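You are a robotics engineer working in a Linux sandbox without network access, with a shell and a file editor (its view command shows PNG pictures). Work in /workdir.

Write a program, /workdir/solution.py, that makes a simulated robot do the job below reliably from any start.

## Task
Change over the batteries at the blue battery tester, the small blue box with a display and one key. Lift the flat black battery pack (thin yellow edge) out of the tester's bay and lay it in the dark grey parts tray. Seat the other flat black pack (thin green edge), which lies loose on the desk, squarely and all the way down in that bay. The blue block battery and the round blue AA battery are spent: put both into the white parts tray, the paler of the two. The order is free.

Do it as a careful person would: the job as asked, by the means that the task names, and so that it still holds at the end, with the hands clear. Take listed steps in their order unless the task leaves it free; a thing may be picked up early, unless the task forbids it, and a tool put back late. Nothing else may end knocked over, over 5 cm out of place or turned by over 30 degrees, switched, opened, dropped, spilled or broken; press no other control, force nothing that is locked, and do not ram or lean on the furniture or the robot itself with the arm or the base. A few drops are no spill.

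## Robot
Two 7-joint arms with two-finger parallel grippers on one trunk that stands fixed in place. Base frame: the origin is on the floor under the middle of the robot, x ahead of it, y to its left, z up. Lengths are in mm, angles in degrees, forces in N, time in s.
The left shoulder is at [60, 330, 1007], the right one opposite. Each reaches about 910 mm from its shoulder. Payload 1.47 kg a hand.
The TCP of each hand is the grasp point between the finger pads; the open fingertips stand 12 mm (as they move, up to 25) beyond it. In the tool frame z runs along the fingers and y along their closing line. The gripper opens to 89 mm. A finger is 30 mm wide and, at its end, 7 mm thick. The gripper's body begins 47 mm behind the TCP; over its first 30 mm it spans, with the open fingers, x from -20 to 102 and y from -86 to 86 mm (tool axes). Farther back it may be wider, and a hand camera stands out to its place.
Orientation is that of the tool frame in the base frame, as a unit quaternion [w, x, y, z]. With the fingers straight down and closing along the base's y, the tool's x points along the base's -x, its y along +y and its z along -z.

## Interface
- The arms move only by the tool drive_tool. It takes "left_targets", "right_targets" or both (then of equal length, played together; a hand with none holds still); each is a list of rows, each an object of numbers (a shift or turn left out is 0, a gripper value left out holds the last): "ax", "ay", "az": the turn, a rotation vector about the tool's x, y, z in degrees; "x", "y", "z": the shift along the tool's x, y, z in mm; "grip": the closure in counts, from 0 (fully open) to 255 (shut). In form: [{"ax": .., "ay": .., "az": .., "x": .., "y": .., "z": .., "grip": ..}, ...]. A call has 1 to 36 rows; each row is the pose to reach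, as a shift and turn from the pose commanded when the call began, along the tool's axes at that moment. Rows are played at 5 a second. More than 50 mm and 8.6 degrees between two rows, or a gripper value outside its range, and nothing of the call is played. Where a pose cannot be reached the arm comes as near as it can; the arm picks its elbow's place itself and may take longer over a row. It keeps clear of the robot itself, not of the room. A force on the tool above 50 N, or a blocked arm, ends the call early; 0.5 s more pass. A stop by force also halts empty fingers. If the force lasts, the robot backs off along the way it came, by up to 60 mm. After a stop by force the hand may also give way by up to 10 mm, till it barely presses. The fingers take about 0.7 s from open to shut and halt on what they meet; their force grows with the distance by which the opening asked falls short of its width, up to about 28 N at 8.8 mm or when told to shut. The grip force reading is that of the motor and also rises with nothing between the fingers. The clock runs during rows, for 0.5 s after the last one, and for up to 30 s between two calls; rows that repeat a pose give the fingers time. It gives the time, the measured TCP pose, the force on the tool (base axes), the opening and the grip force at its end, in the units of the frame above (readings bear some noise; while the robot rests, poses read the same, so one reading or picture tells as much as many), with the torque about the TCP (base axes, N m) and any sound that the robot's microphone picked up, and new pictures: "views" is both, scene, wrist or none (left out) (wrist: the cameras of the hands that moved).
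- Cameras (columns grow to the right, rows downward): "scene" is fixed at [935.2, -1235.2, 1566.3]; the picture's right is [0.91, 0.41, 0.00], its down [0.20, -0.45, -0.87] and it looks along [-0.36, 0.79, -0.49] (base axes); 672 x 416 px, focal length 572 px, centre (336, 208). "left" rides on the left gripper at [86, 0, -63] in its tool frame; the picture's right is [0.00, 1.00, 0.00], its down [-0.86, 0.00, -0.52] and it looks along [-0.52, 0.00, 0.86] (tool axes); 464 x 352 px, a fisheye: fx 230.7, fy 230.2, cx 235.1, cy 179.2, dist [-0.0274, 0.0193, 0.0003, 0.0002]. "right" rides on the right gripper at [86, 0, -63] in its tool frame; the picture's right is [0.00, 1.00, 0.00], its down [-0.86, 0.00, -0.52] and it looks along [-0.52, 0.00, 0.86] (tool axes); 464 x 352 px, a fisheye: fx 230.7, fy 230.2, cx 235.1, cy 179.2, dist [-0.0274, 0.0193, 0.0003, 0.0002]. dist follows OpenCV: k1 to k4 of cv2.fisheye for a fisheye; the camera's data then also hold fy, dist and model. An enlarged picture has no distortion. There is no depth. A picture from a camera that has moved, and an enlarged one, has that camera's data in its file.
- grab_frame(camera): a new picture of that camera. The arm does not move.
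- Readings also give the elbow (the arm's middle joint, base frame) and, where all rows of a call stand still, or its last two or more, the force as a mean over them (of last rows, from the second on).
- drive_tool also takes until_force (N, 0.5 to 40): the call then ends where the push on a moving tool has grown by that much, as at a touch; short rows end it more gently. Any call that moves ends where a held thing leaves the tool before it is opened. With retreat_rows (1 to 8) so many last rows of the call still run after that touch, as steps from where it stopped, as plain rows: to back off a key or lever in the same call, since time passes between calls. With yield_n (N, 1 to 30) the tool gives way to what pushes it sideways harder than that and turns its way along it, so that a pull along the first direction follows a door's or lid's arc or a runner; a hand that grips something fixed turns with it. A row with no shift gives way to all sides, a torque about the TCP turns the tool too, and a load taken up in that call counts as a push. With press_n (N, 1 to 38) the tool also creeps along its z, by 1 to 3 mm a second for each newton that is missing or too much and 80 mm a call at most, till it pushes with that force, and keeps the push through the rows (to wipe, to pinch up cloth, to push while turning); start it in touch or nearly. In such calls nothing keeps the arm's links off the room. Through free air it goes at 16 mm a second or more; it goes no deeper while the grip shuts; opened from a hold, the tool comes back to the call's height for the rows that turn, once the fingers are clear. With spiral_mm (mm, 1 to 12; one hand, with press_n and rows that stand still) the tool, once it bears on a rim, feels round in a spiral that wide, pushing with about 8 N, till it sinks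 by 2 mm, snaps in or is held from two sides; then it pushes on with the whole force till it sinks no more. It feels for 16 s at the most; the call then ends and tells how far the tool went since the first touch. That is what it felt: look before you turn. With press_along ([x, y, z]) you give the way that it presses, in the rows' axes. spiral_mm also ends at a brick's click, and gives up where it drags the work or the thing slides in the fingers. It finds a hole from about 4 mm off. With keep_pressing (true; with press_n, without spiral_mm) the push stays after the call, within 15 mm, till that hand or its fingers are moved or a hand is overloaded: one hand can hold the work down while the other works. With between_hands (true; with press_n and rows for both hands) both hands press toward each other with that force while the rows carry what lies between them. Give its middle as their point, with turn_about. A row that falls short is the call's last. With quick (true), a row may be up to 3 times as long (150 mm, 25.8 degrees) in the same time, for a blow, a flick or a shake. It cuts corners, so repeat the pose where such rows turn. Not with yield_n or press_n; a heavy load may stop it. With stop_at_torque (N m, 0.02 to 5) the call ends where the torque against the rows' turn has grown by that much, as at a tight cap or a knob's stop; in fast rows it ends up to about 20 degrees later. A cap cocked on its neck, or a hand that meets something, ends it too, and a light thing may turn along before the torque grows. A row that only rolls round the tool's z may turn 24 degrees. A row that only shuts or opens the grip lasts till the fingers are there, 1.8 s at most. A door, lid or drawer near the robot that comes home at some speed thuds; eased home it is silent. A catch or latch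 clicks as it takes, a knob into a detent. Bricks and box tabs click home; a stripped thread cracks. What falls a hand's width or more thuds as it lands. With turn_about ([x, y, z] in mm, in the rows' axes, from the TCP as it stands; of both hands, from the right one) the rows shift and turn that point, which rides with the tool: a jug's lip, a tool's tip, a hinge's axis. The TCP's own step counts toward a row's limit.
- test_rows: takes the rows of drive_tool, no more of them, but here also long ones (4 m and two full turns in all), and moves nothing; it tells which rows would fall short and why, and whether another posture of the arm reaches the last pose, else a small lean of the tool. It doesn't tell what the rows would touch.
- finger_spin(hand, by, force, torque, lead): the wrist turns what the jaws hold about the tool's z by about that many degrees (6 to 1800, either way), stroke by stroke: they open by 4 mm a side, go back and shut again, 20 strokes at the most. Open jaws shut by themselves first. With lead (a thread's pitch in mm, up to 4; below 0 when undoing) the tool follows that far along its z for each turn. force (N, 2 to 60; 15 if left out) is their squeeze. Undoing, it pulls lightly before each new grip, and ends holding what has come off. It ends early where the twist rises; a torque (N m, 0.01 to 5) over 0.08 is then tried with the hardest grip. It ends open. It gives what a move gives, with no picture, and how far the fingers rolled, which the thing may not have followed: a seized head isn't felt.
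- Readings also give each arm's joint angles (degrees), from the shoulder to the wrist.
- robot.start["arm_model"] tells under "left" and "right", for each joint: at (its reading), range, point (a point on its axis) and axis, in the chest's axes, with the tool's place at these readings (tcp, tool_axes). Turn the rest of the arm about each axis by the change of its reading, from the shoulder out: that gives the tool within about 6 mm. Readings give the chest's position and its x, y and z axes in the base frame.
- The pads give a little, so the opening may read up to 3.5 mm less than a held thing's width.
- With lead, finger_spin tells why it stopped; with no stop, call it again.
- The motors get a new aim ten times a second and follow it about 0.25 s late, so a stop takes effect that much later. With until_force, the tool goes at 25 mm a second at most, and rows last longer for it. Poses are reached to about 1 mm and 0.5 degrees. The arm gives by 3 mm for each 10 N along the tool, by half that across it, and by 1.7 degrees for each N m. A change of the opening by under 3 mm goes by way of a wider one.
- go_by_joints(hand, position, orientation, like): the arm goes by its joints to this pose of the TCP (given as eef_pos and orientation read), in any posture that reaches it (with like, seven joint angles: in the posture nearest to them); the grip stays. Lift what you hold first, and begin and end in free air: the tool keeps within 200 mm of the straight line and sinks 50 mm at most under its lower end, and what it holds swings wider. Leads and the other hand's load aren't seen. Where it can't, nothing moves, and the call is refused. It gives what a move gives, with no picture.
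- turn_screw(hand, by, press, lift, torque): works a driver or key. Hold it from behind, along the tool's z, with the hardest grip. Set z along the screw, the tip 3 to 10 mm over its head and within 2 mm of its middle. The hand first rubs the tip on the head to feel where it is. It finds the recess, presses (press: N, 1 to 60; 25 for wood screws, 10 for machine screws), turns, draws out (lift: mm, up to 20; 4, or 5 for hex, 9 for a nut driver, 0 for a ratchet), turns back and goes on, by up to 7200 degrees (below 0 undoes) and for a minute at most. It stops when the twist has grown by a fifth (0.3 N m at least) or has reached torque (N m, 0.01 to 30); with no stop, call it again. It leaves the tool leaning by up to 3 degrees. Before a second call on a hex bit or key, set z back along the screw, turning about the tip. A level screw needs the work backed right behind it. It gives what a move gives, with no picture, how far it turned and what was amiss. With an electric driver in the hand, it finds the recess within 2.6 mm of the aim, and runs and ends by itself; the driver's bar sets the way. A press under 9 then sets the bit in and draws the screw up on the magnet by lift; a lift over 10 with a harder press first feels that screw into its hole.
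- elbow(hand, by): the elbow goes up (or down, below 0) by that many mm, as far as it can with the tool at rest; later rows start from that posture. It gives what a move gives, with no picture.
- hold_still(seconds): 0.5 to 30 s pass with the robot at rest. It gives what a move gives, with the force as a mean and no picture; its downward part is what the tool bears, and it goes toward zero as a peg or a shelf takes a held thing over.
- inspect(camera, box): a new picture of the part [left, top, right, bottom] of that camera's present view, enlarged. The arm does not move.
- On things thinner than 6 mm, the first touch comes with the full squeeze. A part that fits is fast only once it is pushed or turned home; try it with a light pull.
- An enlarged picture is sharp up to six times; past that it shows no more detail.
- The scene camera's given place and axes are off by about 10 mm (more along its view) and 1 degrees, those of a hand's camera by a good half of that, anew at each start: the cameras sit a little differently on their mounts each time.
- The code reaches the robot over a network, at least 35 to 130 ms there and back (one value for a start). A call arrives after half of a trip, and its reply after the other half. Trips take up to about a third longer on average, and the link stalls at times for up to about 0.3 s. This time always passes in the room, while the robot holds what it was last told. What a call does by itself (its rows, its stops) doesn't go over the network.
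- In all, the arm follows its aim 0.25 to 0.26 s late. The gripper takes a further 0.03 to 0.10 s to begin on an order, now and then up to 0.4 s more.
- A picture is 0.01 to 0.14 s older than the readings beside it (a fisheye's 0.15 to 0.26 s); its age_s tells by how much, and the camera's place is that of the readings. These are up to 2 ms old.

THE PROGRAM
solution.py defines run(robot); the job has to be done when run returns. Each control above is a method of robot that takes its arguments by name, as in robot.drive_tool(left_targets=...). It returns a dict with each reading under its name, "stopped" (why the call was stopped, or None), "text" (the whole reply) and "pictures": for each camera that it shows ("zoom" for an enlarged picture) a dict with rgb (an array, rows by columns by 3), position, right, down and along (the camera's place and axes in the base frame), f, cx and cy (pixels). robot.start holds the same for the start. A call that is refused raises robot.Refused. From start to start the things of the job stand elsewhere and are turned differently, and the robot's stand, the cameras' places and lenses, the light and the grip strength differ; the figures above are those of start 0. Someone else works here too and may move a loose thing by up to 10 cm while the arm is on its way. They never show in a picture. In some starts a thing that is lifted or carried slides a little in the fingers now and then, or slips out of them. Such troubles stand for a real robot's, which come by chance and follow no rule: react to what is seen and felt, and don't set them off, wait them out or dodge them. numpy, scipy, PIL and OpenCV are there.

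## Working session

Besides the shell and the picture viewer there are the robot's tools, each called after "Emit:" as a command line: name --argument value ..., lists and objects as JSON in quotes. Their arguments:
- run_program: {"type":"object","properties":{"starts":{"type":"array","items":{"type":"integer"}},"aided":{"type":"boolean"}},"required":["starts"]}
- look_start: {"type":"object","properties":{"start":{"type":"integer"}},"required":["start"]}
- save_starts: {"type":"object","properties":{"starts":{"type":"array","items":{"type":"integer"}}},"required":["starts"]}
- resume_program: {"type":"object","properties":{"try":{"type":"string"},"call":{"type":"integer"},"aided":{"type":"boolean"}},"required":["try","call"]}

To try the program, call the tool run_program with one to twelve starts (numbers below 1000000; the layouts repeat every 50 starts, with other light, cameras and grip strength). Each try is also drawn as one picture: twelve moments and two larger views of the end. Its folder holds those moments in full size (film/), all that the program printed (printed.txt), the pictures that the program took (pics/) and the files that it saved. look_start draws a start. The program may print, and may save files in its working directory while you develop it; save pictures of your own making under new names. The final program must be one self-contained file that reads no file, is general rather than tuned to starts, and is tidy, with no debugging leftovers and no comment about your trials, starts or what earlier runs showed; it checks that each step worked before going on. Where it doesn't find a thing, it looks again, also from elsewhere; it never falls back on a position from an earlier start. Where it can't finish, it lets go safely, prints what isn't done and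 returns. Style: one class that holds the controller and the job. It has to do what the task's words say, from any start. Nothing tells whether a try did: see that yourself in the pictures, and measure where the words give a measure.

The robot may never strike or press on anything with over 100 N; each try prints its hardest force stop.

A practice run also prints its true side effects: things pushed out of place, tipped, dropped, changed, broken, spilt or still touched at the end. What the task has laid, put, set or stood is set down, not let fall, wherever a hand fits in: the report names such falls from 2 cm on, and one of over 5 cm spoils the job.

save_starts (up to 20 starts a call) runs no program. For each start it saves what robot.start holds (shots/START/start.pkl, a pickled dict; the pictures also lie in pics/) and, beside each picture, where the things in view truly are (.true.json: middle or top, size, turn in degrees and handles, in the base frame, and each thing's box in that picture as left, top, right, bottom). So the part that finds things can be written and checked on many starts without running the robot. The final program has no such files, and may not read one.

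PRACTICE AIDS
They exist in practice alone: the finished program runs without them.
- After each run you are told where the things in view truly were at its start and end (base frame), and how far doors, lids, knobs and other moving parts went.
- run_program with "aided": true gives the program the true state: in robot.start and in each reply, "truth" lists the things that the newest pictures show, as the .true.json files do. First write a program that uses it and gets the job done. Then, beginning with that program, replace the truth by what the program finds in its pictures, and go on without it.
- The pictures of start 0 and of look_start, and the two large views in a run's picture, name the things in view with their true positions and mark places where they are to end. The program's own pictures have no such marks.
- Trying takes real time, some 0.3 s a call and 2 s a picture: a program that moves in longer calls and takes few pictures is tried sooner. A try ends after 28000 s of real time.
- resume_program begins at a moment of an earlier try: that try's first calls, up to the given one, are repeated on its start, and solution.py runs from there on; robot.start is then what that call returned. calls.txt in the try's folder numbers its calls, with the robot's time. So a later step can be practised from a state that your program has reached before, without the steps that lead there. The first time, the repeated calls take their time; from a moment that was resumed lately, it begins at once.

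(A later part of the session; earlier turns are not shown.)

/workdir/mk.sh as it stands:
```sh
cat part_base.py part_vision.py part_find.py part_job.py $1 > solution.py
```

```bash
cd /workdir && sh mk.sh && wc -l solution.py && sed -n 1,330p solution.py
```

```text
1160 solution.py
"""Battery change-over at the cell tester (lengths in mm, angles in degrees, poses 4 x 4)."""
import itertools

import cv2
import numpy as np
from scipy.optimize import least_squares
from scipy.spatial.transform import Rotation

# The robot.
SIDE = {"left": 1, "right": -1}
UPPER_ARM, FOREARM, WRIST_OFFSET, HAND_LENGTH = 297.7, 351.2, 76.0, 247.0
WRIST_NEAREST, WRIST_FARTHEST = 230.0, 637.0    # from the shoulder, with the elbow neither folded nor straight
FULL_OPENING = 89.0
ROW_KEYS = ("x", "y", "z", "ax", "ay", "az")
CAMERA_MOUNT = np.array([[0, -0.856, -0.517, 86], [1, 0, 0, 0], [0, -0.517, 0.856, -63], [0, 0, 0, 1]])

# The things. Each has its origin in the middle of its top; the fingers close best along its y.
SIZE = {"tester": (88, 84, 18), "grey tray": (110, 80, 16), "white tray": (110, 80, 16),
        "yellow pack": (35, 53, 7), "green pack": (35, 53, 7), "block battery": (48, 26, 17.5),
        "AA battery": (50, 14.3, 14.3)}
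BAY_X, BAY_DEPTH = 12.0, 4.0        # the bay lies this far from the tester's middle, away from display and key
KEY, KEY_SIZE = (-25, -24, 3), (20, 20, 3)
STRIPE_X = 16.0                     # a pack's coloured stripe runs along its edge on this side
TRAY_WALL, TRAY_FLOOR = 5.0, 1.0

# The job: where each thing goes, how far from a tray's middle it may lie, how deep it is gripped, and how high it
# travels: so low that it cannot fall far, yet clear of the trays and the tester should it slide down in the fingers.
GOAL = {"block battery": "white tray", "AA battery": "white tray", "yellow pack": "grey tray", "green pack": "tester"}
SLOTS = {"block battery": (-19, 19), "AA battery": (-23, 23, -28, 28), "yellow pack": (0,)}
GRIP_DEPTH = {"block battery": 14.0, "AA battery": 12.8, "yellow pack": 4.0, "green pack": 4.0}
CARRY_HEIGHT = {"block battery": 33.0, "AA battery": 36.0, "yellow pack": 26.0, "green pack": 26.0}
PLAY = 8.0              # the fingers stand this much wider than what they take or leave
HOVER = 50.0            # height of the last look before a grip
FREE_HEIGHT = 120.0     # from here up the arm may swing by its joints

# Looking. The desk's height is only guessed for the first pictures and then measured.
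DESK_GUESS = 750.0
CALIBRATION_SPOTS = ((680, 140), (620, 40), (720, 240))
CALIBRATION_VIEWS = (((0, 0, 0), 230, 0, 18), ((0, 100, 0), 220, 0, 15), ((-20, 0, 0), 210, 70, 30),
                     ((0, 0, 0), 280, 0, 38), ((-20, 0, 0), 210, -70, 30), ((0, -100, 0), 220, 0, 15),
                     ((-70, 0, 0), 220, 0, 0))      # aim beside the spot, distance, yaw, lean
SURVEYS = (((620, 330), (620, 0), (620, -330)),
           ((480, -480), (480, -160), (480, 160), (480, 480)),
           ((760, 480), (760, 160), (760, -160), (760, -480)))

# What a thing looks like from above: the colour, length, width and middle (x) of its outline, the height of the
# walls that add to it, and marks (colour, how much of it, weight, points).
TRAY_OUTLINE = ("grey", 110, 80, 0, 16, [("blue", 0, 0.5, [(x, y) for x in (-45, 0, 45) for y in (-32, 32)])])
PACK_OUTLINE = ("black", 35, 53, 0, 7, [("black", 1, 0.3, [(x, y) for x in (-8, 0, 8) for y in (-16, 0, 16)])])
BLOCK_MARKS = [("small blue", 1, 0.5, [(0, 0), (12, 0), (-12, 0)])]
BLOCK_ON_EDGE = ("small blue", 44.5, 17.5, 0, 26, BLOCK_MARKS)
OUTLINE = {
    "tester": ("blue", 88, 84, 0, 15, [("blue", 0, 0.5, [(x, y) for x in (-1, 12, 25) for y in (-20, 0, 20)]),
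                                       ("blue", 1, 0.3, [(-10, -20), (-10, 0), (-10, 20), (-26, -8), (32.5, 0)])]),
    "grey tray": TRAY_OUTLINE, "white tray": TRAY_OUTLINE, "yellow pack": PACK_OUTLINE, "green pack": PACK_OUTLINE,
    "block battery": ("small blue", 44.5, 26, 0, 17.5, BLOCK_MARKS),
    "AA battery": ("small blue", 39, 14.3, 5, 0, [("grey", 1, 0.15, [(-20, 0), (-20, 3), (-20, -3)])])}
SHADE = {"grey tray": (-1.5, -0.04), "white tray": (-0.04, 1.0)}    # lightness beside the desk's
PRINT = {"tester": "panel", "yellow pack": "label", "green pack": "label"}
PATCH = 11              # half the side of a matched patch, in cells


class BatteryChange:
    """Finds the things with the hand cameras and does the job; a step that fails raises RuntimeError."""

    def __init__(self, robot):
        self.robot = robot
        self.troubles = (RuntimeError, robot.Refused)
        self.readings = robot.start
        self.at_rest = False
        self.aim = {hand: self.tool(hand) for hand in SIDE}
        self.aim_readings = dict.fromkeys(SIDE, 1)
        self.desk = DESK_GUESS
        self.mount_error, self.desk_tint = {}, {}
        self.prints, self.things = {}, {}
        self.holding = {"left": None, "right": None}    # name, its pose in the tool's frame, width between the pads
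        self.failed_grips = []                          # kinds of grasp, once for each failure
        self.dropped = set()                            # things that may lie askew, on another side or by a wall
        self.seat_in_tester = self.pose((BAY_X, 0, SIZE["green pack"][2] - BAY_DEPTH))

    # ---------------------------------------------------------------- geometry

    @staticmethod
    def pose(position=(0, 0, 0), turn=None):
        """A pose from a position and a rotation vector."""
        pose = np.eye(4)
        pose[:3, 3] = position
        if turn is not None:
            pose[:3, :3] = cv2.Rodrigues(np.radians(turn))[0]
        return pose

    @staticmethod
    def apply(pose, points):
        return np.asarray(points, float) @ pose[:3, :3].T + pose[:3, 3]

    @staticmethod
    def turn_of(pose):
        return Rotation.from_matrix(pose[:3, :3]).as_rotvec(degrees=True)

    @staticmethod
    def yaw_of(pose):
        return np.degrees(np.arctan2(pose[1, 0], pose[0, 0]))

    @staticmethod
    def tilt_of(pose):
        return np.degrees(np.arccos(np.clip(pose[2, 2], -1, 1)))

    @staticmethod
    def wrap(angle):
        return (angle + 180) % 360 - 180

    @staticmethod
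    def apart(first, second):
        """The distance between two poses along the desk."""
        return np.linalg.norm(first[:2, 3] - second[:2, 3])

    def alike(self, first, second, distance, angle):
        step = np.linalg.inv(first) @ second
        return np.linalg.norm(step[:3, 3]) < distance and np.linalg.norm(self.turn_of(step)) < angle

    def outside(self, pose, size, points):
        """How far the points lie outside a thing's outline; below 0 within it."""
        beyond = np.abs(self.apply(np.linalg.inv(pose), points)[..., :2]) - np.array(size[:2]) / 2
        return np.linalg.norm(np.maximum(beyond, 0), axis=-1) + np.minimum(beyond.max(axis=-1), 0)

    def corners(self, pose, size):
        """The corners of a thing, those of its top first."""
        return self.apply(pose, np.array([(x, y, z) for z in (0, -1) for x in (-0.5, 0.5) for y in (-0.5, 0.5)]) * size)

    def level(self, x, y, z, yaw=0.0):
        return self.pose((x, y, z), (0, 0, yaw))

    def raised(self, pose, by):
        return self.pose((0, 0, by)) @ pose

    def downward(self, yaw, lean):
        """The tool pointing down, its camera on the side given by yaw, the fingers leaning that way."""
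        return self.pose(turn=(0, 0, yaw)) @ self.pose(turn=(180, 0, 0)) @ self.pose(turn=(0, lean, 0))

    def line(self, start, end, stride):
        """Poses along a straight line, the end included."""
        shift, turn = end[:3, 3] - start[:3, 3], self.turn_of(np.linalg.inv(start) @ end)
        count = int(max(1, np.ceil(np.linalg.norm(shift) / stride), np.ceil(np.linalg.norm(turn) / 7)))
        return [self.pose(shift * k / count) @ start @ self.pose(turn=turn * k / count) for k in range(1, count + 1)]

    # ---------------------------------------------------------------- what the arms can do

    @staticmethod
    def fingertip(opening):
        """How far the fingertips stand beyond the TCP; they swing on links 55 mm long."""
        return np.sqrt(55.0 ** 2 - (opening / 2 - 9.0) ** 2) - 30.0

    def shoulder(self, hand):
        return np.array(self.robot.start["chest position"]) + self.robot.start["arm_model"][hand]["point"][0]

    def bearing(self, hand, pose):
        dx, dy = pose[:2, 3] - self.shoulder(hand)[:2]
        return np.degrees(np.arctan2(dy, dx))

    def twist(self, hand, tool):
        """The tool's yaw relative to the arm's direction; the last joint ends near +-175."""
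        return self.wrap(self.yaw_of(tool) - self.bearing(hand, tool))

    def wrist(self, hand, tool):
        """Where the wrist is, seen from the shoulder, with the tool at this pose."""
        along = tool[:3, 2]
        flange = tool[:3, 3] - HAND_LENGTH * along - self.shoulder(hand)
        across = flange - (flange @ along) * along
        return flange - WRIST_OFFSET * across / np.linalg.norm(across)

    def posture(self, hand, tool):
        """Rough joint angles for this pose with the elbow up."""
        wrist = self.wrist(hand, tool)
        span = np.clip(np.linalg.norm(wrist), 100, WRIST_FARTHEST)
        rise = np.degrees(np.arcsin(np.clip(wrist[2] / span, -1, 1)))
        upper = np.degrees(np.arccos((span ** 2 + UPPER_ARM ** 2 - FOREARM ** 2) / (2 * span * UPPER_ARM)))
        bend = np.degrees(np.arccos((span ** 2 - UPPER_ARM ** 2 - FOREARM ** 2) / (2 * UPPER_ARM * FOREARM)))
        outward = np.degrees(np.arcsin(tool[:2, 2] @ wrist[:2] / np.linalg.norm(wrist[:2])))
        second, fourth = 80 - rise - upper, bend + 23
        sign = np.sign(self.robot.start["arm_model"][hand]["axis"][0][2])
        return [float(angle) for angle in (sign * self.bearing(hand, tool), second, 0, fourth, 0,
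                                           180 - second - fourth - outward, -sign * self.twist(hand, tool))]

    def strain(self, hand, tool, slack=0.0):
        """How awkward this pose is for the arm; inf near the end of its reach or of a joint, or by slack nearer."""
        span, twist = np.linalg.norm(self.wrist(hand, tool)), abs(self.twist(hand, tool))
        if not WRIST_NEAREST - slack < span < WRIST_FARTHEST + slack or twist > 155 + slack:
            return np.inf
        bend = self.posture(hand, tool)[5]
        if bend < 22 - slack:
            return np.inf
        return max(span - 610, 0) / 15 + max(330 - span, 0) / 50 + max(40 - bend, 0) / 10 + (twist / 130) ** 2

    def within_reach(self, hand, tool):
        """The pose, drawn in toward the shoulder as far as the arm needs."""
        wrist = self.wrist(hand, tool)
        excess = max(np.linalg.norm(wrist) - WRIST_FARTHEST + 15, 0)
        return self.pose((*(-excess * wrist[:2] / np.linalg.norm(wrist[:2])), 0)) @ tool

    def route(self, hand, start, end, slack=0.0):
        """Poses from one tool pose to another within the arm's range, turning on the way or at a stop; or None."""
        turn = self.twist(hand, end) + self.bearing(hand, end) - self.twist(hand, start) - self.bearing(hand, start)
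        shift = end[:3, 3] - start[:3, 3]
        tilt = self.turn_of((self.pose(turn=(0, 0, turn)) @ start).T @ end)

        def at(gone, turned):
            pose = self.pose(turn=(0, 0, turn * turned)) @ start @ self.pose(turn=tilt * turned)
            pose[:3, 3] = start[:3, 3] + shift * gone
            return pose

        for stops in ([], [(1, 0)], [(0, 1)], [(0.5, 0), (0.5, 1)]):
            corners, poses = np.array([(0, 0), *stops, (1, 1)], float), []
            for first, second in zip(corners, corners[1:]):
                gone, turned = second - first
                count = 1 + int(max(gone * np.linalg.norm(shift) / 25, turned * (abs(turn) + np.linalg.norm(tilt)) / 7))
                poses += [at(*share) for share in np.linspace(first, second, count + 1)[1:]]
            if all(self.strain(hand, pose, slack) < np.inf for pose in poses[1:]):
                return poses
        return None

    # ---------------------------------------------------------------- moving

    def tool(self, hand):
        w, x, y, z = self.readings[hand + "_orientation"]
        return self.pose(self.readings[hand + "_eef_pos"], Rotation.from_quat([x, y, z, w]).as_rotvec(degrees=True))

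    def opening(self, hand):
        return self.readings[hand + "_gripper_width"]

    def note_aim(self, hand, asked):
        """Rows start from the commanded pose, which the arm misses a little; it is averaged over the last moves."""
        tool = self.tool(hand)
        if asked is None or not self.alike(asked, tool, 2.5, 1.5):
            self.aim[hand], self.aim_readings[hand] = tool, 1
        else:
            count = self.aim_readings[hand] = min(self.aim_readings[hand] + 1, 5)
            miss = np.linalg.inv(asked) @ tool
            self.aim[hand] = asked @ self.pose(miss[:3, 3] / count, self.turn_of(miss) / count)

    def drive(self, hand, poses, opening=None, **options):
        """Plays the poses as rows; returns why the robot stopped early, or None."""
        self.at_rest = False
        grip = {} if opening is None else {"grip": float(np.clip(255 * (1 - opening / FULL_OPENING), 0, 255))}
        for first in range(0, len(poses), 24):
            some = poses[first:first + 24]
            steps = [np.linalg.inv(self.aim[hand]) @ pose for pose in some]
            rows = [dict(zip(ROW_KEYS, np.r_[step[:3, 3], self.turn_of(step)].tolist()), **grip) for step in steps]
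            self.readings = self.robot.drive_tool(**{hand + "_targets": rows}, **options)
            if self.readings["stopped"]:
                self.note_aim(hand, None)
                return self.readings["stopped"]
            if not all(np.allclose(step, np.eye(4)) for step in steps):
                self.note_aim(hand, some[-1])
        return None

    def travel(self, hand, poses, opening=None):
        """Plays the poses and checks that the tool has come to the last one."""
        stopped = self.drive(hand, poses + poses[-1:], opening)
        if stopped or not self.alike(self.tool(hand), poses[-1], 4, 3):
            raise RuntimeError(stopped or f"the {hand} arm fell short")

    def move(self, hand, target, opening=None, stride=30.0):
        self.travel(hand, self.line(self.aim[hand], target, stride), opening)

    def set_fingers(self, hand, opening):
        self.drive(hand, [self.aim[hand]] * 5, opening)

    def lower(self, hand, drop, slowly=12.0, force=2.0):
        """Sinks by so much, slowly over the last part, till the tool touches; tells whether it did."""
        start, brisk = self.aim[hand], max(drop - slowly, 0)
        depths = np.r_[np.arange(5, brisk, 5), np.arange(max(brisk, 1), drop, 1), drop]
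        return self.drive(hand, [self.raised(start, -depth) for depth in depths], until_force=force) is not None

    def rise(self, hand):
        """Lifts the empty hand clear of all things and opens it."""
        tool = self.tool(hand)
        height = tool[2, 3] - self.desk
        if height < 60:
            self.drive(hand, self.line(tool, self.raised(tool, 65 - height), 15))
        if height < FREE_HEIGHT - 30 or self.opening(hand) < FULL_OPENING - 5:
            free = self.within_reach(hand, self.raised(tool, max(FREE_HEIGHT - height, 0)))
            self.drive(hand, self.line(self.tool(hand), free, 25) + [free], FULL_OPENING)

    def swing(self, hand, target):
        """Takes the empty hand to a pose in free air by the arm's joints."""
        self.rise(hand)
        x, y, z, w = Rotation.from_matrix(target[:3, :3]).as_quat()
        self.at_rest = False
        self.readings = self.robot.go_by_joints(
            hand=hand, position=target[:3, 3].tolist(), orientation=[float(v) for v in (w, x, y, z)],
            like=self.posture(hand, target))
        self.aim_readings[hand] = 1
        self.note_aim(hand, target)
        if self.readings["stopped"]:
            raise RuntimeError(self.readings["stopped"])

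    def park(self, hand):
        rest = self.pose((400, 530 * SIDE[hand], self.desk + 280)) @ self.downward(30 * SIDE[hand], 0)
        if not self.alike(self.tool(hand), rest, 20, 10):
            self.swing(hand, rest)

    def reach_out(self, hand, target):
        """Swings one hand to a pose, the other being out of its way; if need be by way of its own resting place."""
        self.park("left" if hand == "right" else "right")
        try:
            self.swing(hand, target)
        except self.robot.Refused:
            self.park(hand)
            self.swing(hand, target)

    # ---------------------------------------------------------------- pictures

    def viewpoint(self, centre, distance, yaw, lean):
        """The tool pose from which the centre is seen in the clear part of the picture, above the fingers."""
        tool = self.downward(yaw, lean)
        seen = self.apply(tool @ CAMERA_MOUNT, distance * np.array([0, -0.17, 0.985]))
        return self.pose(np.asarray(centre) - seen) @ tool

    def go_over(self, centre, distance, skew=0.0, hands=SIDE):
        """Brings the best placed hand's camera over a place, as nearly straight above as it can; returns the hand."""
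        options = []
        for hand in hands:
            for lean in range(0, 55, 3):
                tool = self.viewpoint(centre, distance, self.bearing(hand, self.pose(centre)) + skew, lean)
                near = self.within_reach(hand, tool)
                cost = self.strain(hand, near) + abs(lean - 21) / 10 + self.apart(near, tool) / 10
                options.append((cost + self.apart(self.tool(hand), near) / 600, hand, near))
        _, hand, tool = min(options, key=lambda option: option[0])
        if not self.alike(self.tool(hand), tool, 15, 5):
            self.reach_out(hand, tool)
```

```bash
cd /workdir && sed -n 330,700p solution.py
```

```text
            self.reach_out(hand, tool)
        return hand

    def look(self, hand, centre, radius):
        """An enlarged picture of this part of the desk, taken at rest."""
        if not self.at_rest:
            self.readings, self.at_rest = self.robot.hold_still(seconds=0.7), True
        lens, mount_error = self.robot.start["pictures"][hand], self.mount_error.get(hand, np.eye(4))
        x, y, z = self.apply(np.linalg.inv(self.tool(hand) @ CAMERA_MOUNT @ mount_error), centre)
        off_axis = np.hypot(x, y) + 1e-6
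        middle = np.array([lens["cx"], lens["cy"]]) + lens["f"] * np.arctan2(off_axis, z) * np.array([x, y]) / off_axis
        half = np.clip(lens["f"] * np.arctan(radius / np.linalg.norm([x, y, z])), 35, 170)
        middle = np.clip(middle, half, np.array(lens["rgb"].shape[1::-1]) - half)
        box = [int(round(v)) for v in (*(middle - half), *(middle + half))]
        picture = self.robot.inspect(camera=hand, box=box)["pictures"]["zoom"]
        given = np.eye(4)
        given[:3] = np.column_stack([picture[key] for key in ("right", "down", "along", "position")])
        return {"hand": hand, "rgb": picture["rgb"], "f": picture["f"], "given": given, "camera": given @ mount_error,
                "centre": np.array([picture["cx"], picture["cy"]]), "tool": self.tool(hand),
                "opening": self.opening(hand), "holding": self.holding[hand]}

    def project(self, view, points):
        seen = self.apply(np.linalg.inv(view["camera"]), points)
        return view["centre"] + view["f"] * seen[..., :2] / np.maximum(seen[..., 2:], 1.0)

    def unhidden(self, view):
        """Which pixels are covered neither by the gripper nor by what it holds."""
        clear = np.ones(view["rgb"].shape[:2], np.uint8)
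        clear[max(0, int(view["centre"][1] + 0.6 * view["f"])):] = 0
        half, tip = view["opening"] / 2, self.fingertip(view["opening"])
        solids = [(view["tool"], (-width, width), (side * (half - inward), side * (half + outward)), span)
                  for side in (1, -1)
                  for width, inward, outward, span in ((16.5, 1.5, 9, (-20, tip + 1.5)), (17, 1.5, 16, (-20, tip - 14)),
                                                       (21, 6, 36, (-40, tip - 38)))]
        if view["holding"]:
            name, in_hand, _ = view["holding"]
            length, width, height = SIZE[name]
            solids.append((view["tool"] @ in_hand, (-length / 2 - 3, length / 2 + 3),
                           (-width / 2 - 2, width / 2 + 2), (-height - 2, 2)))
        for frame, *spans in solids:
            corners = np.stack(np.meshgrid(*spans), -1).reshape(-1, 3)
            outline = np.clip(self.project(view, self.apply(frame, corners)), -20000, 20000)
            cv2.fillConvexPoly(clear, cv2.convexHull(outline.astype(np.int32)), 0)
        return clear

    def flatten(self, view, plane, half, pitch):
        """The picture as it lies on a plane (rows along its x, columns along its y), and where it is valid."""
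        count = np.round(np.broadcast_to(half, 2) / pitch).astype(int)
        x, y = np.meshgrid(*(np.arange(-n, n + 1) * pitch for n in count), indexing="ij")
        pixels = self.project(view, self.apply(plane, np.dstack([x, y, 0 * x]))).astype(np.float32)
        shrink = pitch * view["f"] / np.linalg.norm(plane[:3, 3] - view["camera"][:3, 3])
        rgb = cv2.GaussianBlur(view["rgb"].astype(np.float32), (0, 0), max(0.3, 0.4 * shrink))
        return (cv2.remap(rgb, pixels, None, cv2.INTER_LINEAR, borderMode=cv2.BORDER_REPLICATE),
                cv2.remap(self.unhidden(view), pixels, None, cv2.INTER_NEAREST))

    @staticmethod
    def on_plane(cells, shape, pitch):
        """The place on its plane of each (row, column) of a flattened picture."""
        cells = np.atleast_2d(cells)
        return np.column_stack([(cells - (np.array(shape[:2]) - 1) / 2) * pitch, np.zeros(len(cells))])

    @staticmethod
    def detail(rgb):
        """The fine pattern of a picture, free of its brightness and of soft shadows."""
        grey = np.sqrt(rgb.mean(axis=2) + 4)
        return cv2.GaussianBlur(grey, (0, 0), 0.8) - cv2.GaussianBlur(grey, (0, 0), 6)

    @staticmethod
    def landmarks(detail, valid, count):
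        """Cells of a pattern that can be recognised again."""
        inner = cv2.erode(valid, np.ones((2 * PATCH + 1,) * 2), borderValue=0)
        corners = cv2.goodFeaturesToTrack(detail, count, 0.002, PATCH, mask=inner, blockSize=7)
        return np.zeros((0, 2), int) if corners is None else corners[:, 0, ::-1].astype(int)

    @staticmethod
    def follow(detail, cells, other, valid, radius, least=0.75):
        """Where the patches round these cells lie in the other pattern, which may have a wider margin; else nan."""
        margin = (np.array(other.shape) - detail.shape) // 2
        inner = cv2.erode(valid, np.ones((2 * PATCH + 1,) * 2), borderValue=0)
        found = np.full((len(cells), 2), np.nan)
        for index, (row, column) in enumerate(cells):
            patch = detail[row - PATCH:row + PATCH + 1, column - PATCH:column + PATCH + 1]
            top, left = np.maximum((row, column) + margin - PATCH - radius, 0)
            bottom, right = (row, column) + margin + PATCH + radius + 1
            fit = cv2.matchTemplate(other[top:bottom, left:right], patch, cv2.TM_CCOEFF_NORMED)
            r, c = np.unravel_index(fit.argmax(), fit.shape)
            inside = 0 < r < fit.shape[0] - 1 and 0 < c < fit.shape[1] - 1
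            if inside and fit[r, c] > least and inner[top + r + PATCH, left + c + PATCH]:
                before, after = fit[(r - 1, r), (c, c - 1)], fit[(r + 1, r), (c, c + 1)]
                shift = 0.5 * (before - after) / np.minimum(before + after - 2 * fit[r, c], -1e-6)
                found[index] = (top + r + PATCH, left + c + PATCH) + shift
        return found

    # ---------------------------------------------------------------- calibration

    def calibrate(self, hand):
        """Measures how a hand's camera sits, the desk's height and the desk's colour in that camera."""
        for x, y in CALIBRATION_SPOTS:
            centre, views = np.array([x, y * SIDE[hand], self.desk]), []
            try:
                for aim, distance, yaw, lean in CALIBRATION_VIEWS:
                    self.reach_out(hand, self.viewpoint(centre + aim, distance, yaw - 18 * SIDE[hand], lean))
                    views.append(self.look(hand, centre, 110))
            except self.troubles as trouble:
                print(f"Calibrating the {hand} camera: {trouble}")
                continue
            fit = self.fit_mount(views, centre)
            if fit is not None:
                self.mount_error[hand], desk = fit
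                self.desk += (desk - self.desk) / len(self.mount_error)
                front = self.level(590, 100 * SIDE[hand], self.desk)
                view = self.look(self.go_over(front[:3, 3], 380, hands=[hand]), front[:3, 3], 240)
                rgb, valid = self.flatten(view, front, (80, 220), 2.0)
                self.desk_tint[hand] = np.median(self.tints(rgb)[valid > 0], axis=0)
                return
        raise RuntimeError(f"the {hand} camera finds no marks on the desk")

    def fit_mount(self, views, centre):
        """The camera's error on its mount and the desk's height, from marks seen in several views."""
        error, desk, pitch = np.zeros(6), centre[2], 0.5
        for radius in (40, 14):
            plane = self.level(centre[0], centre[1], desk)
            views = [dict(view, camera=view["given"] @ self.pose(error[:3], error[3:])) for view in views]
            flats = [self.flatten(view, plane, 130, pitch) for view in views]
            details = [self.detail(rgb) for rgb, _ in flats]
            cells = self.landmarks(details[0], flats[0][1], 400)
            rays = []
            for view, detail, (_, valid) in zip(views, details, flats):
                found = self.follow(details[0], cells, detail, valid, radius)
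                seen = self.apply(np.linalg.inv(view["camera"]) @ plane, self.on_plane(found, detail.shape, pitch))
                rays.append(seen / np.linalg.norm(seen, axis=1, keepdims=True))
            rays = np.array(rays)
            rays = rays[:, np.isfinite(rays[..., 0]).sum(axis=0) >= len(views) - 2]
            for limit in (3.0, 1.0, 0.5):
                if rays.shape[1] < 25:
                    return None
                error = least_squares(lambda e: np.r_[self.triangulate(views, rays, e)[1].ravel(), 0.01 * e],
                                      error, loss="cauchy", f_scale=limit / 3, max_nfev=30).x
                marks, misses = self.triangulate(views, rays, error)
                good = np.linalg.norm(misses, axis=2).max(axis=0) < limit
                rays, heights = rays[:, good], marks[good, 2]
            if len(heights) < 25:
                return None
            alike = np.abs(heights[:, None] - heights) < 1.0
            crowd = alike.sum(axis=1)
            floor = heights[crowd >= 0.3 * crowd.max()].min()
            desk = np.median(heights[(heights > floor - 1) & (heights < floor + 3)])
        return self.pose(error[:3], error[3:]), desk

    def triangulate(self, views, rays, error):
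        """The marks nearest to their rays (views by marks by 3), and how far each ray misses, as seen from 200 mm."""
        cameras = np.array([view["given"] for view in views]) @ self.pose(error[:3], error[3:])
        seen = np.isfinite(rays[..., :1, None])
        along = np.einsum("vij,vmj->vmi", cameras[:, :3, :3], np.nan_to_num(rays))
        across = (np.eye(3) - along[..., None] * along[..., None, :]) * seen
        origins = cameras[:, None, :3, 3]
        marks = np.linalg.solve(across.sum(axis=0), (across @ origins[..., None]).sum(axis=0))[..., 0]
        offsets = marks - origins
        return marks, 200 * (across @ offsets[..., None])[..., 0] / np.linalg.norm(offsets, axis=2, keepdims=True)

    # ---------------------------------------------------------------- finding things by their outline

    @staticmethod
    def tints(rgb):
        """Redness, blueness and lightness, as logarithms."""
        red, green, blue = np.moveaxis(np.log(rgb + 6), -1, 0)
        return np.stack([red - green, blue - red, (red + green + blue) / 3], -1)

    def colour_maps(self, view, plane, half, pitch):
        """Maps on a plane, from 0 to 1, of how blue, grey or black it is beside the pink desk; nan where hidden."""
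        rgb, valid = self.flatten(view, plane, half, pitch)
        redness, blueness, lightness = np.moveaxis(self.tints(rgb) - self.desk_tint[view["hand"]], -1, 0)
        bare = (valid > 0) & (np.abs(redness) < 0.06) & (np.abs(blueness) < 0.15)
        if bare.mean() > 0.1:
            redness, blueness = redness - np.median(redness[bare]), blueness - np.median(blueness[bare])
        not_yellow = np.clip((cv2.GaussianBlur(blueness + redness, (0, 0), 1 / pitch) + 0.055) / 0.035, 0, 1)
        not_blue = np.clip((0.9 - blueness) / 0.3, 0, 1)
        blue = np.clip((blueness - 0.3) / 0.4, 0, 1)
        grey = np.clip((-0.02 - redness) / 0.11, 0, 1) * not_blue * not_yellow
        ground = np.percentile(lightness, 75)
        if pitch >= 1:      # a wide map holds both sunlit and shaded parts
            ground = (cv2.medianBlur(np.clip(128 + 40 * lightness, 0, 255).astype(np.uint8), 101) - 128.0) / 40
        black = np.maximum(ground - lightness - 0.2, 0) / 0.4 * np.clip((0.02 - redness) / 0.06, 0, 1) * not_blue
        _, blobs, boxes, _ = cv2.connectedComponentsWithStats((blue > 0.3).astype(np.uint8))
        small = boxes[:, 2:4].max(axis=1) * pitch < 85
        small[0] = True
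        maps = {"blue": blue, "small blue": blue * small[blobs], "grey": grey, "black": black, "lightness": lightness}
        return {key: np.where(valid > 0, values, np.nan).astype(np.float32) for key, values in maps.items()}

    @staticmethod
    def sample(values, points, places, pitch):
        """The values at points (of a thing) with the thing at each of the places (x, y, yaw); 0 is the map's middle."""
        cos, sin = np.cos(np.radians(places[:, 2:])), np.sin(np.radians(places[:, 2:]))
        rows = (places[:, :1] + cos * points[..., 0] - sin * points[..., 1]) / pitch + (values.shape[0] - 1) / 2
        columns = (places[:, 1:2] + sin * points[..., 0] + cos * points[..., 1]) / pitch + (values.shape[1] - 1) / 2
        return cv2.remap(values, columns.astype(np.float32), rows.astype(np.float32), cv2.INTER_LINEAR,
                         borderValue=float("nan"))

    def likeness(self, maps, pitch, outline, places, eye, gaps):
        """How well an outline fits at each place, up to 1. The eye is where the camera stands."""
        colour, length, width, shift, wall, marks = outline
        turn = np.radians(places[:, 2])
        offset = eye[:2] - places[:, :2]
        to_eye = np.column_stack([offset[:, 0] * np.cos(turn) + offset[:, 1] * np.sin(turn),
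                                  offset[:, 1] * np.cos(turn) - offset[:, 0] * np.sin(turn)])[:, None]
        spread = np.linspace(-0.38, 0.38, 2 * len(gaps) + 2)[:, None]
        contrasts, shares = [], []
        for normal in np.array([(1, 0), (-1, 0), (0, 1), (0, -1)]):
            edge = (shift, 0) + (normal / 2 + spread * normal[::-1]) * (length, width)
            facing = ((to_eye - edge) @ normal > 0)[..., None]
            edge = edge + facing * (to_eye - edge) * wall / (wall + eye[2])
            steps = np.hstack([self.sample(maps[colour], edge - gap * normal, places, pitch)
                               - self.sample(maps[colour], edge + gap * normal, places, pitch) for gap in gaps])
            shares.append(np.isfinite(steps).mean(axis=1))
            contrasts.append(np.nan_to_num(steps).clip(-1, 1).mean(axis=1))
        contrasts, shares = np.array(contrasts), np.array(shares)
        seen = shares.sum(axis=0)
        score = contrasts.sum(axis=0) / np.maximum(seen, 2.0)
        weakest = np.where(shares > 0.3, contrasts / np.maximum(shares, 0.3), 1).min(axis=0)
        score = 0.75 * score + 0.25 * np.minimum(weakest, score)
        for mark_colour, wanted, weight, points in marks:
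            found = self.sample(maps[mark_colour], np.array(points, float), places, pitch).clip(0, 1)
            score -= weight * np.nan_to_num(np.abs(found - wanted), nan=0.3).mean(axis=1)
        return score

    def may_stand_on_edge(self, name):
        return name == "block battery" and name in self.dropped

    def outlines(self, view, name, centre, reach):
        """The places within reach of the centre where the thing's outline fits, as (score, pose), the best first."""
        fits = self.fit_outline(view, name, OUTLINE[name], centre, reach)
        if self.may_stand_on_edge(name):
            fits += self.fit_outline(view, name, BLOCK_ON_EDGE, centre, reach)
        fits.sort(key=lambda fit: -fit[0])
        return [fit for rank, fit in enumerate(fits)
                if all(self.apart(fit[1], better) > OUTLINE[name][2] for _, better in fits[:rank])]

    def fit_outline(self, view, name, outline, centre, reach):
        """The wider the search, the better a fit has to be; in the widest the trays are told apart by their shade."""
        colour, length, width, _, wall, _ = outline
        height = SIZE[name][2]
        top = self.desk + height
        plane = self.level(centre[0], centre[1], self.desk + (max(height, wall) if wall else height / 2))
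        pitch, stride = (1.0 if reach > 60 else 0.5), min(width / 5, 5.0)
        maps = self.colour_maps(view, plane, reach + length / 2 + 25, pitch)
        eye = view["camera"][:3, 3] - plane[:3, 3]
        cover = cv2.blur(np.nan_to_num(maps[colour], nan=0.3), (int(width / pitch),) * 2)
        cells = np.argwhere(cover > 0.35)
        spots = self.on_plane(cells[(cells % round(stride / pitch) == 0).all(axis=1)], cover.shape, pitch)[:, :2]
        spots = spots[np.abs(spots).max(axis=1) <= reach]
        if not len(spots):
            return []
        period = 360 if name in ("tester", "AA battery") else 180
        places = [np.column_stack([spots, np.full(len(spots), yaw)]) for yaw in range(0, period, 10)]
        scores = np.concatenate([self.likeness(maps, pitch, outline, some, eye, (stride,)) for some in places])
        places = np.vstack(places)
        around = np.stack(np.meshgrid(*[np.arange(-2, 3.0)] * 3), -1).reshape(-1, 3) * (stride / 2, stride / 2, 4)
        fits = []
        for _ in range(10):
            if scores.max() < 0.25:
                break
            place = places[scores.argmax()]
            turned = np.abs(self.wrap((places[:, 2] - place[2]) * 360 / period)) * period / 360
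            scores[(np.linalg.norm(places[:, :2] - place[:2], axis=1) < 0.6 * width) & (turned < 35)] = 0
            for scale in (1, 0.5, 0.5, 0.25, 0.12, 0.06):
                tried = place + around * scale
                fit = self.likeness(maps, pitch, outline, tried, eye, (0.8, 2.0, 4.0))
                place = tried[fit > fit.max() - 0.002].mean(axis=0)
            score = self.likeness(maps, pitch, outline, place[None], eye, (2.5, 4.0))[0]
            if score > (0.5 if reach > 30 else 0.35) and (reach < 200 or self.shade_fits(maps, pitch, name, place)):
                fits.append((score, self.level(centre[0] + place[0], centre[1] + place[1], top, place[2])))
        return fits

    def shade_fits(self, maps, pitch, name, place):
        """Whether the thing there is as light, beside its surroundings, as the named one is."""
        if name not in SHADE:
            return True
        half = np.array(SIZE[name][:2]) / 2
        grid = np.stack(np.meshgrid(*[np.linspace(-1, 1, 9)] * 2), -1).reshape(-1, 2)
        border = grid[np.abs(grid).max(axis=1) == 1]
        inside, outside = (self.sample(maps["lightness"], points, place[None], pitch)[0]
                           for points in (grid * (half - 8), border * (half + 14)))
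        if np.isnan(inside).all() or np.isnan(outside).all():
            return False
        darkest, lightest = SHADE[name]
        return darkest < np.nanpercentile(inside, 70) - np.nanmedian(outside) < lightest

    # ---------------------------------------------------------------- finding things by their print

    def learn(self, name, view, pose, size, pitch, blanks=()):
        """Keeps the print on a flat face, but for blanks (middle, size), to know it again."""
        half = np.array(size[:2]) / 2 + 3
        rgb, valid = self.flatten(view, pose, half, pitch)
        points = self.on_plane(np.argwhere(valid >= 0), valid.shape, pitch).reshape(*valid.shape, 3)
        valid = valid * (self.outside(np.eye(4), size, points) < -0.8)
        for middle, blank in blanks:
            valid = valid * (self.outside(self.pose(middle), blank, points) > 0)
        detail = self.detail(rgb)
        self.prints[name] = {"half": half, "pitch": pitch, "detail": detail,
                             "cells": self.landmarks(detail, valid, 90), "keys": self.keys(detail, valid, pitch)}

    def keys(self, detail, valid, pitch):
        """Places and descriptions of a pattern's features that are known again at any turn."""
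        grey = np.clip(128 + 45 * detail, 0, 255).astype(np.uint8)
        points, descriptions = cv2.SIFT_create(4000, contrastThreshold=0.02).detectAndCompute(grey, valid)
        cells = np.array([point.pt[::-1] for point in points]).reshape(-1, 2)
        return self.on_plane(cells, detail.shape, pitch)[:, :2], descriptions

    def recognise(self, view, name, centre, reach):
        """The poses of all faces with this print within reach of the centre."""
        known = self.prints[name]
        plane, pitch = self.level(*centre), max(known["pitch"], 0.25)
        rgb, valid = self.flatten(view, plane, reach + known["half"].max(), pitch)
        places, descriptions = self.keys(self.detail(rgb), valid, pitch)
        if len(places) < 10:
            return []
        pairs = cv2.BFMatcher().knnMatch(descriptions, known["keys"][1], k=2)
        pairs = np.array([(best.trainIdx, best.queryIdx) for best, next_best in pairs
                          if best.distance < 0.8 * next_best.distance]).reshape(-1, 2)
        poses = []
        for _ in range(3):
            if len(pairs) < 6:
                break
            fit, used = cv2.estimateAffinePartial2D(known["keys"][0][pairs[:, 0]], places[pairs[:, 1]],
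                                                    ransacReprojThreshold=1.5, maxIters=5000)
            if fit is None or used.sum() < 6:
                break
            pairs = pairs[used[:, 0] == 0]
            scale, eye = np.hypot(*fit[:, 0]), view["camera"][:3, 3]
            if 0.75 < scale < 1.3:
                middle = eye + (self.apply(plane, (*fit[:, 2], 0)) - eye) / scale
                poses.append(self.track(view, name, self.level(*middle, self.yaw_of(fit))))
        return [pose for pose in poses if pose is not None]

    def track(self, view, name, pose):
        """The exact pose of a printed face that lies within 5 mm of this pose, or None. The panel stays level."""
        known = self.prints[name]
        pitch, free = known["pitch"], [0, 1, 2, 5] if name == "panel" else list(range(6))
        marks = self.on_plane(known["cells"], known["detail"].shape, pitch)

        def moved(change):
            full = np.zeros(6)
            full[free] = change
            return pose @ self.pose(full[:3], full[3:])

        def residuals(change, points, pixels):
            size = np.linalg.norm(pose[:3, 3] - view["camera"][:3, 3]) / view["f"]
            off = self.project(view, self.apply(moved(change), points)) - pixels
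            return np.r_[size * off.ravel(), 0.005 * change]

        for radius in (5.0, 2.0, 1.0):
            rgb, valid = self.flatten(view, pose, known["half"] + 6, pitch)
            found = self.follow(known["detail"], known["cells"], self.detail(rgb), valid, int(radius / pitch), 0.65)
            good = np.isfinite(found[:, 0])
            if good.sum() < 10:
                return None
            pixels = self.project(view, self.apply(pose, self.on_plane(found[good], valid.shape, pitch)))
            fit = least_squares(residuals, np.zeros(len(free)), args=(marks[good], pixels), loss="cauchy",
                                f_scale=radius / 6)
            pose = moved(fit.x)
        misses = np.linalg.norm(fit.fun[:-len(free)].reshape(-1, 2), axis=1)
        return pose if (misses < 0.25).sum() >= max(10, 0.5 * len(misses)) else None

    def is_pack(self, view, name, pose):
        """Whether the pack there is the named one: by its stripe's warmth or, where that is hidden, by elimination."""
        stripe, label = (np.median(self.tints(self.flatten(view, pose @ self.pose((x, 0, 0)), (0.5, 20), 0.5)[0]),
                                   axis=(0, 1)) for x in (STRIPE_X, 0))
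        warmth = (stripe - label) @ (2, -1, 0)
        if abs(warmth) < 0.35:
            return not self.taken(name, pose)
        return (warmth > 0) == (name == "yellow pack")
```

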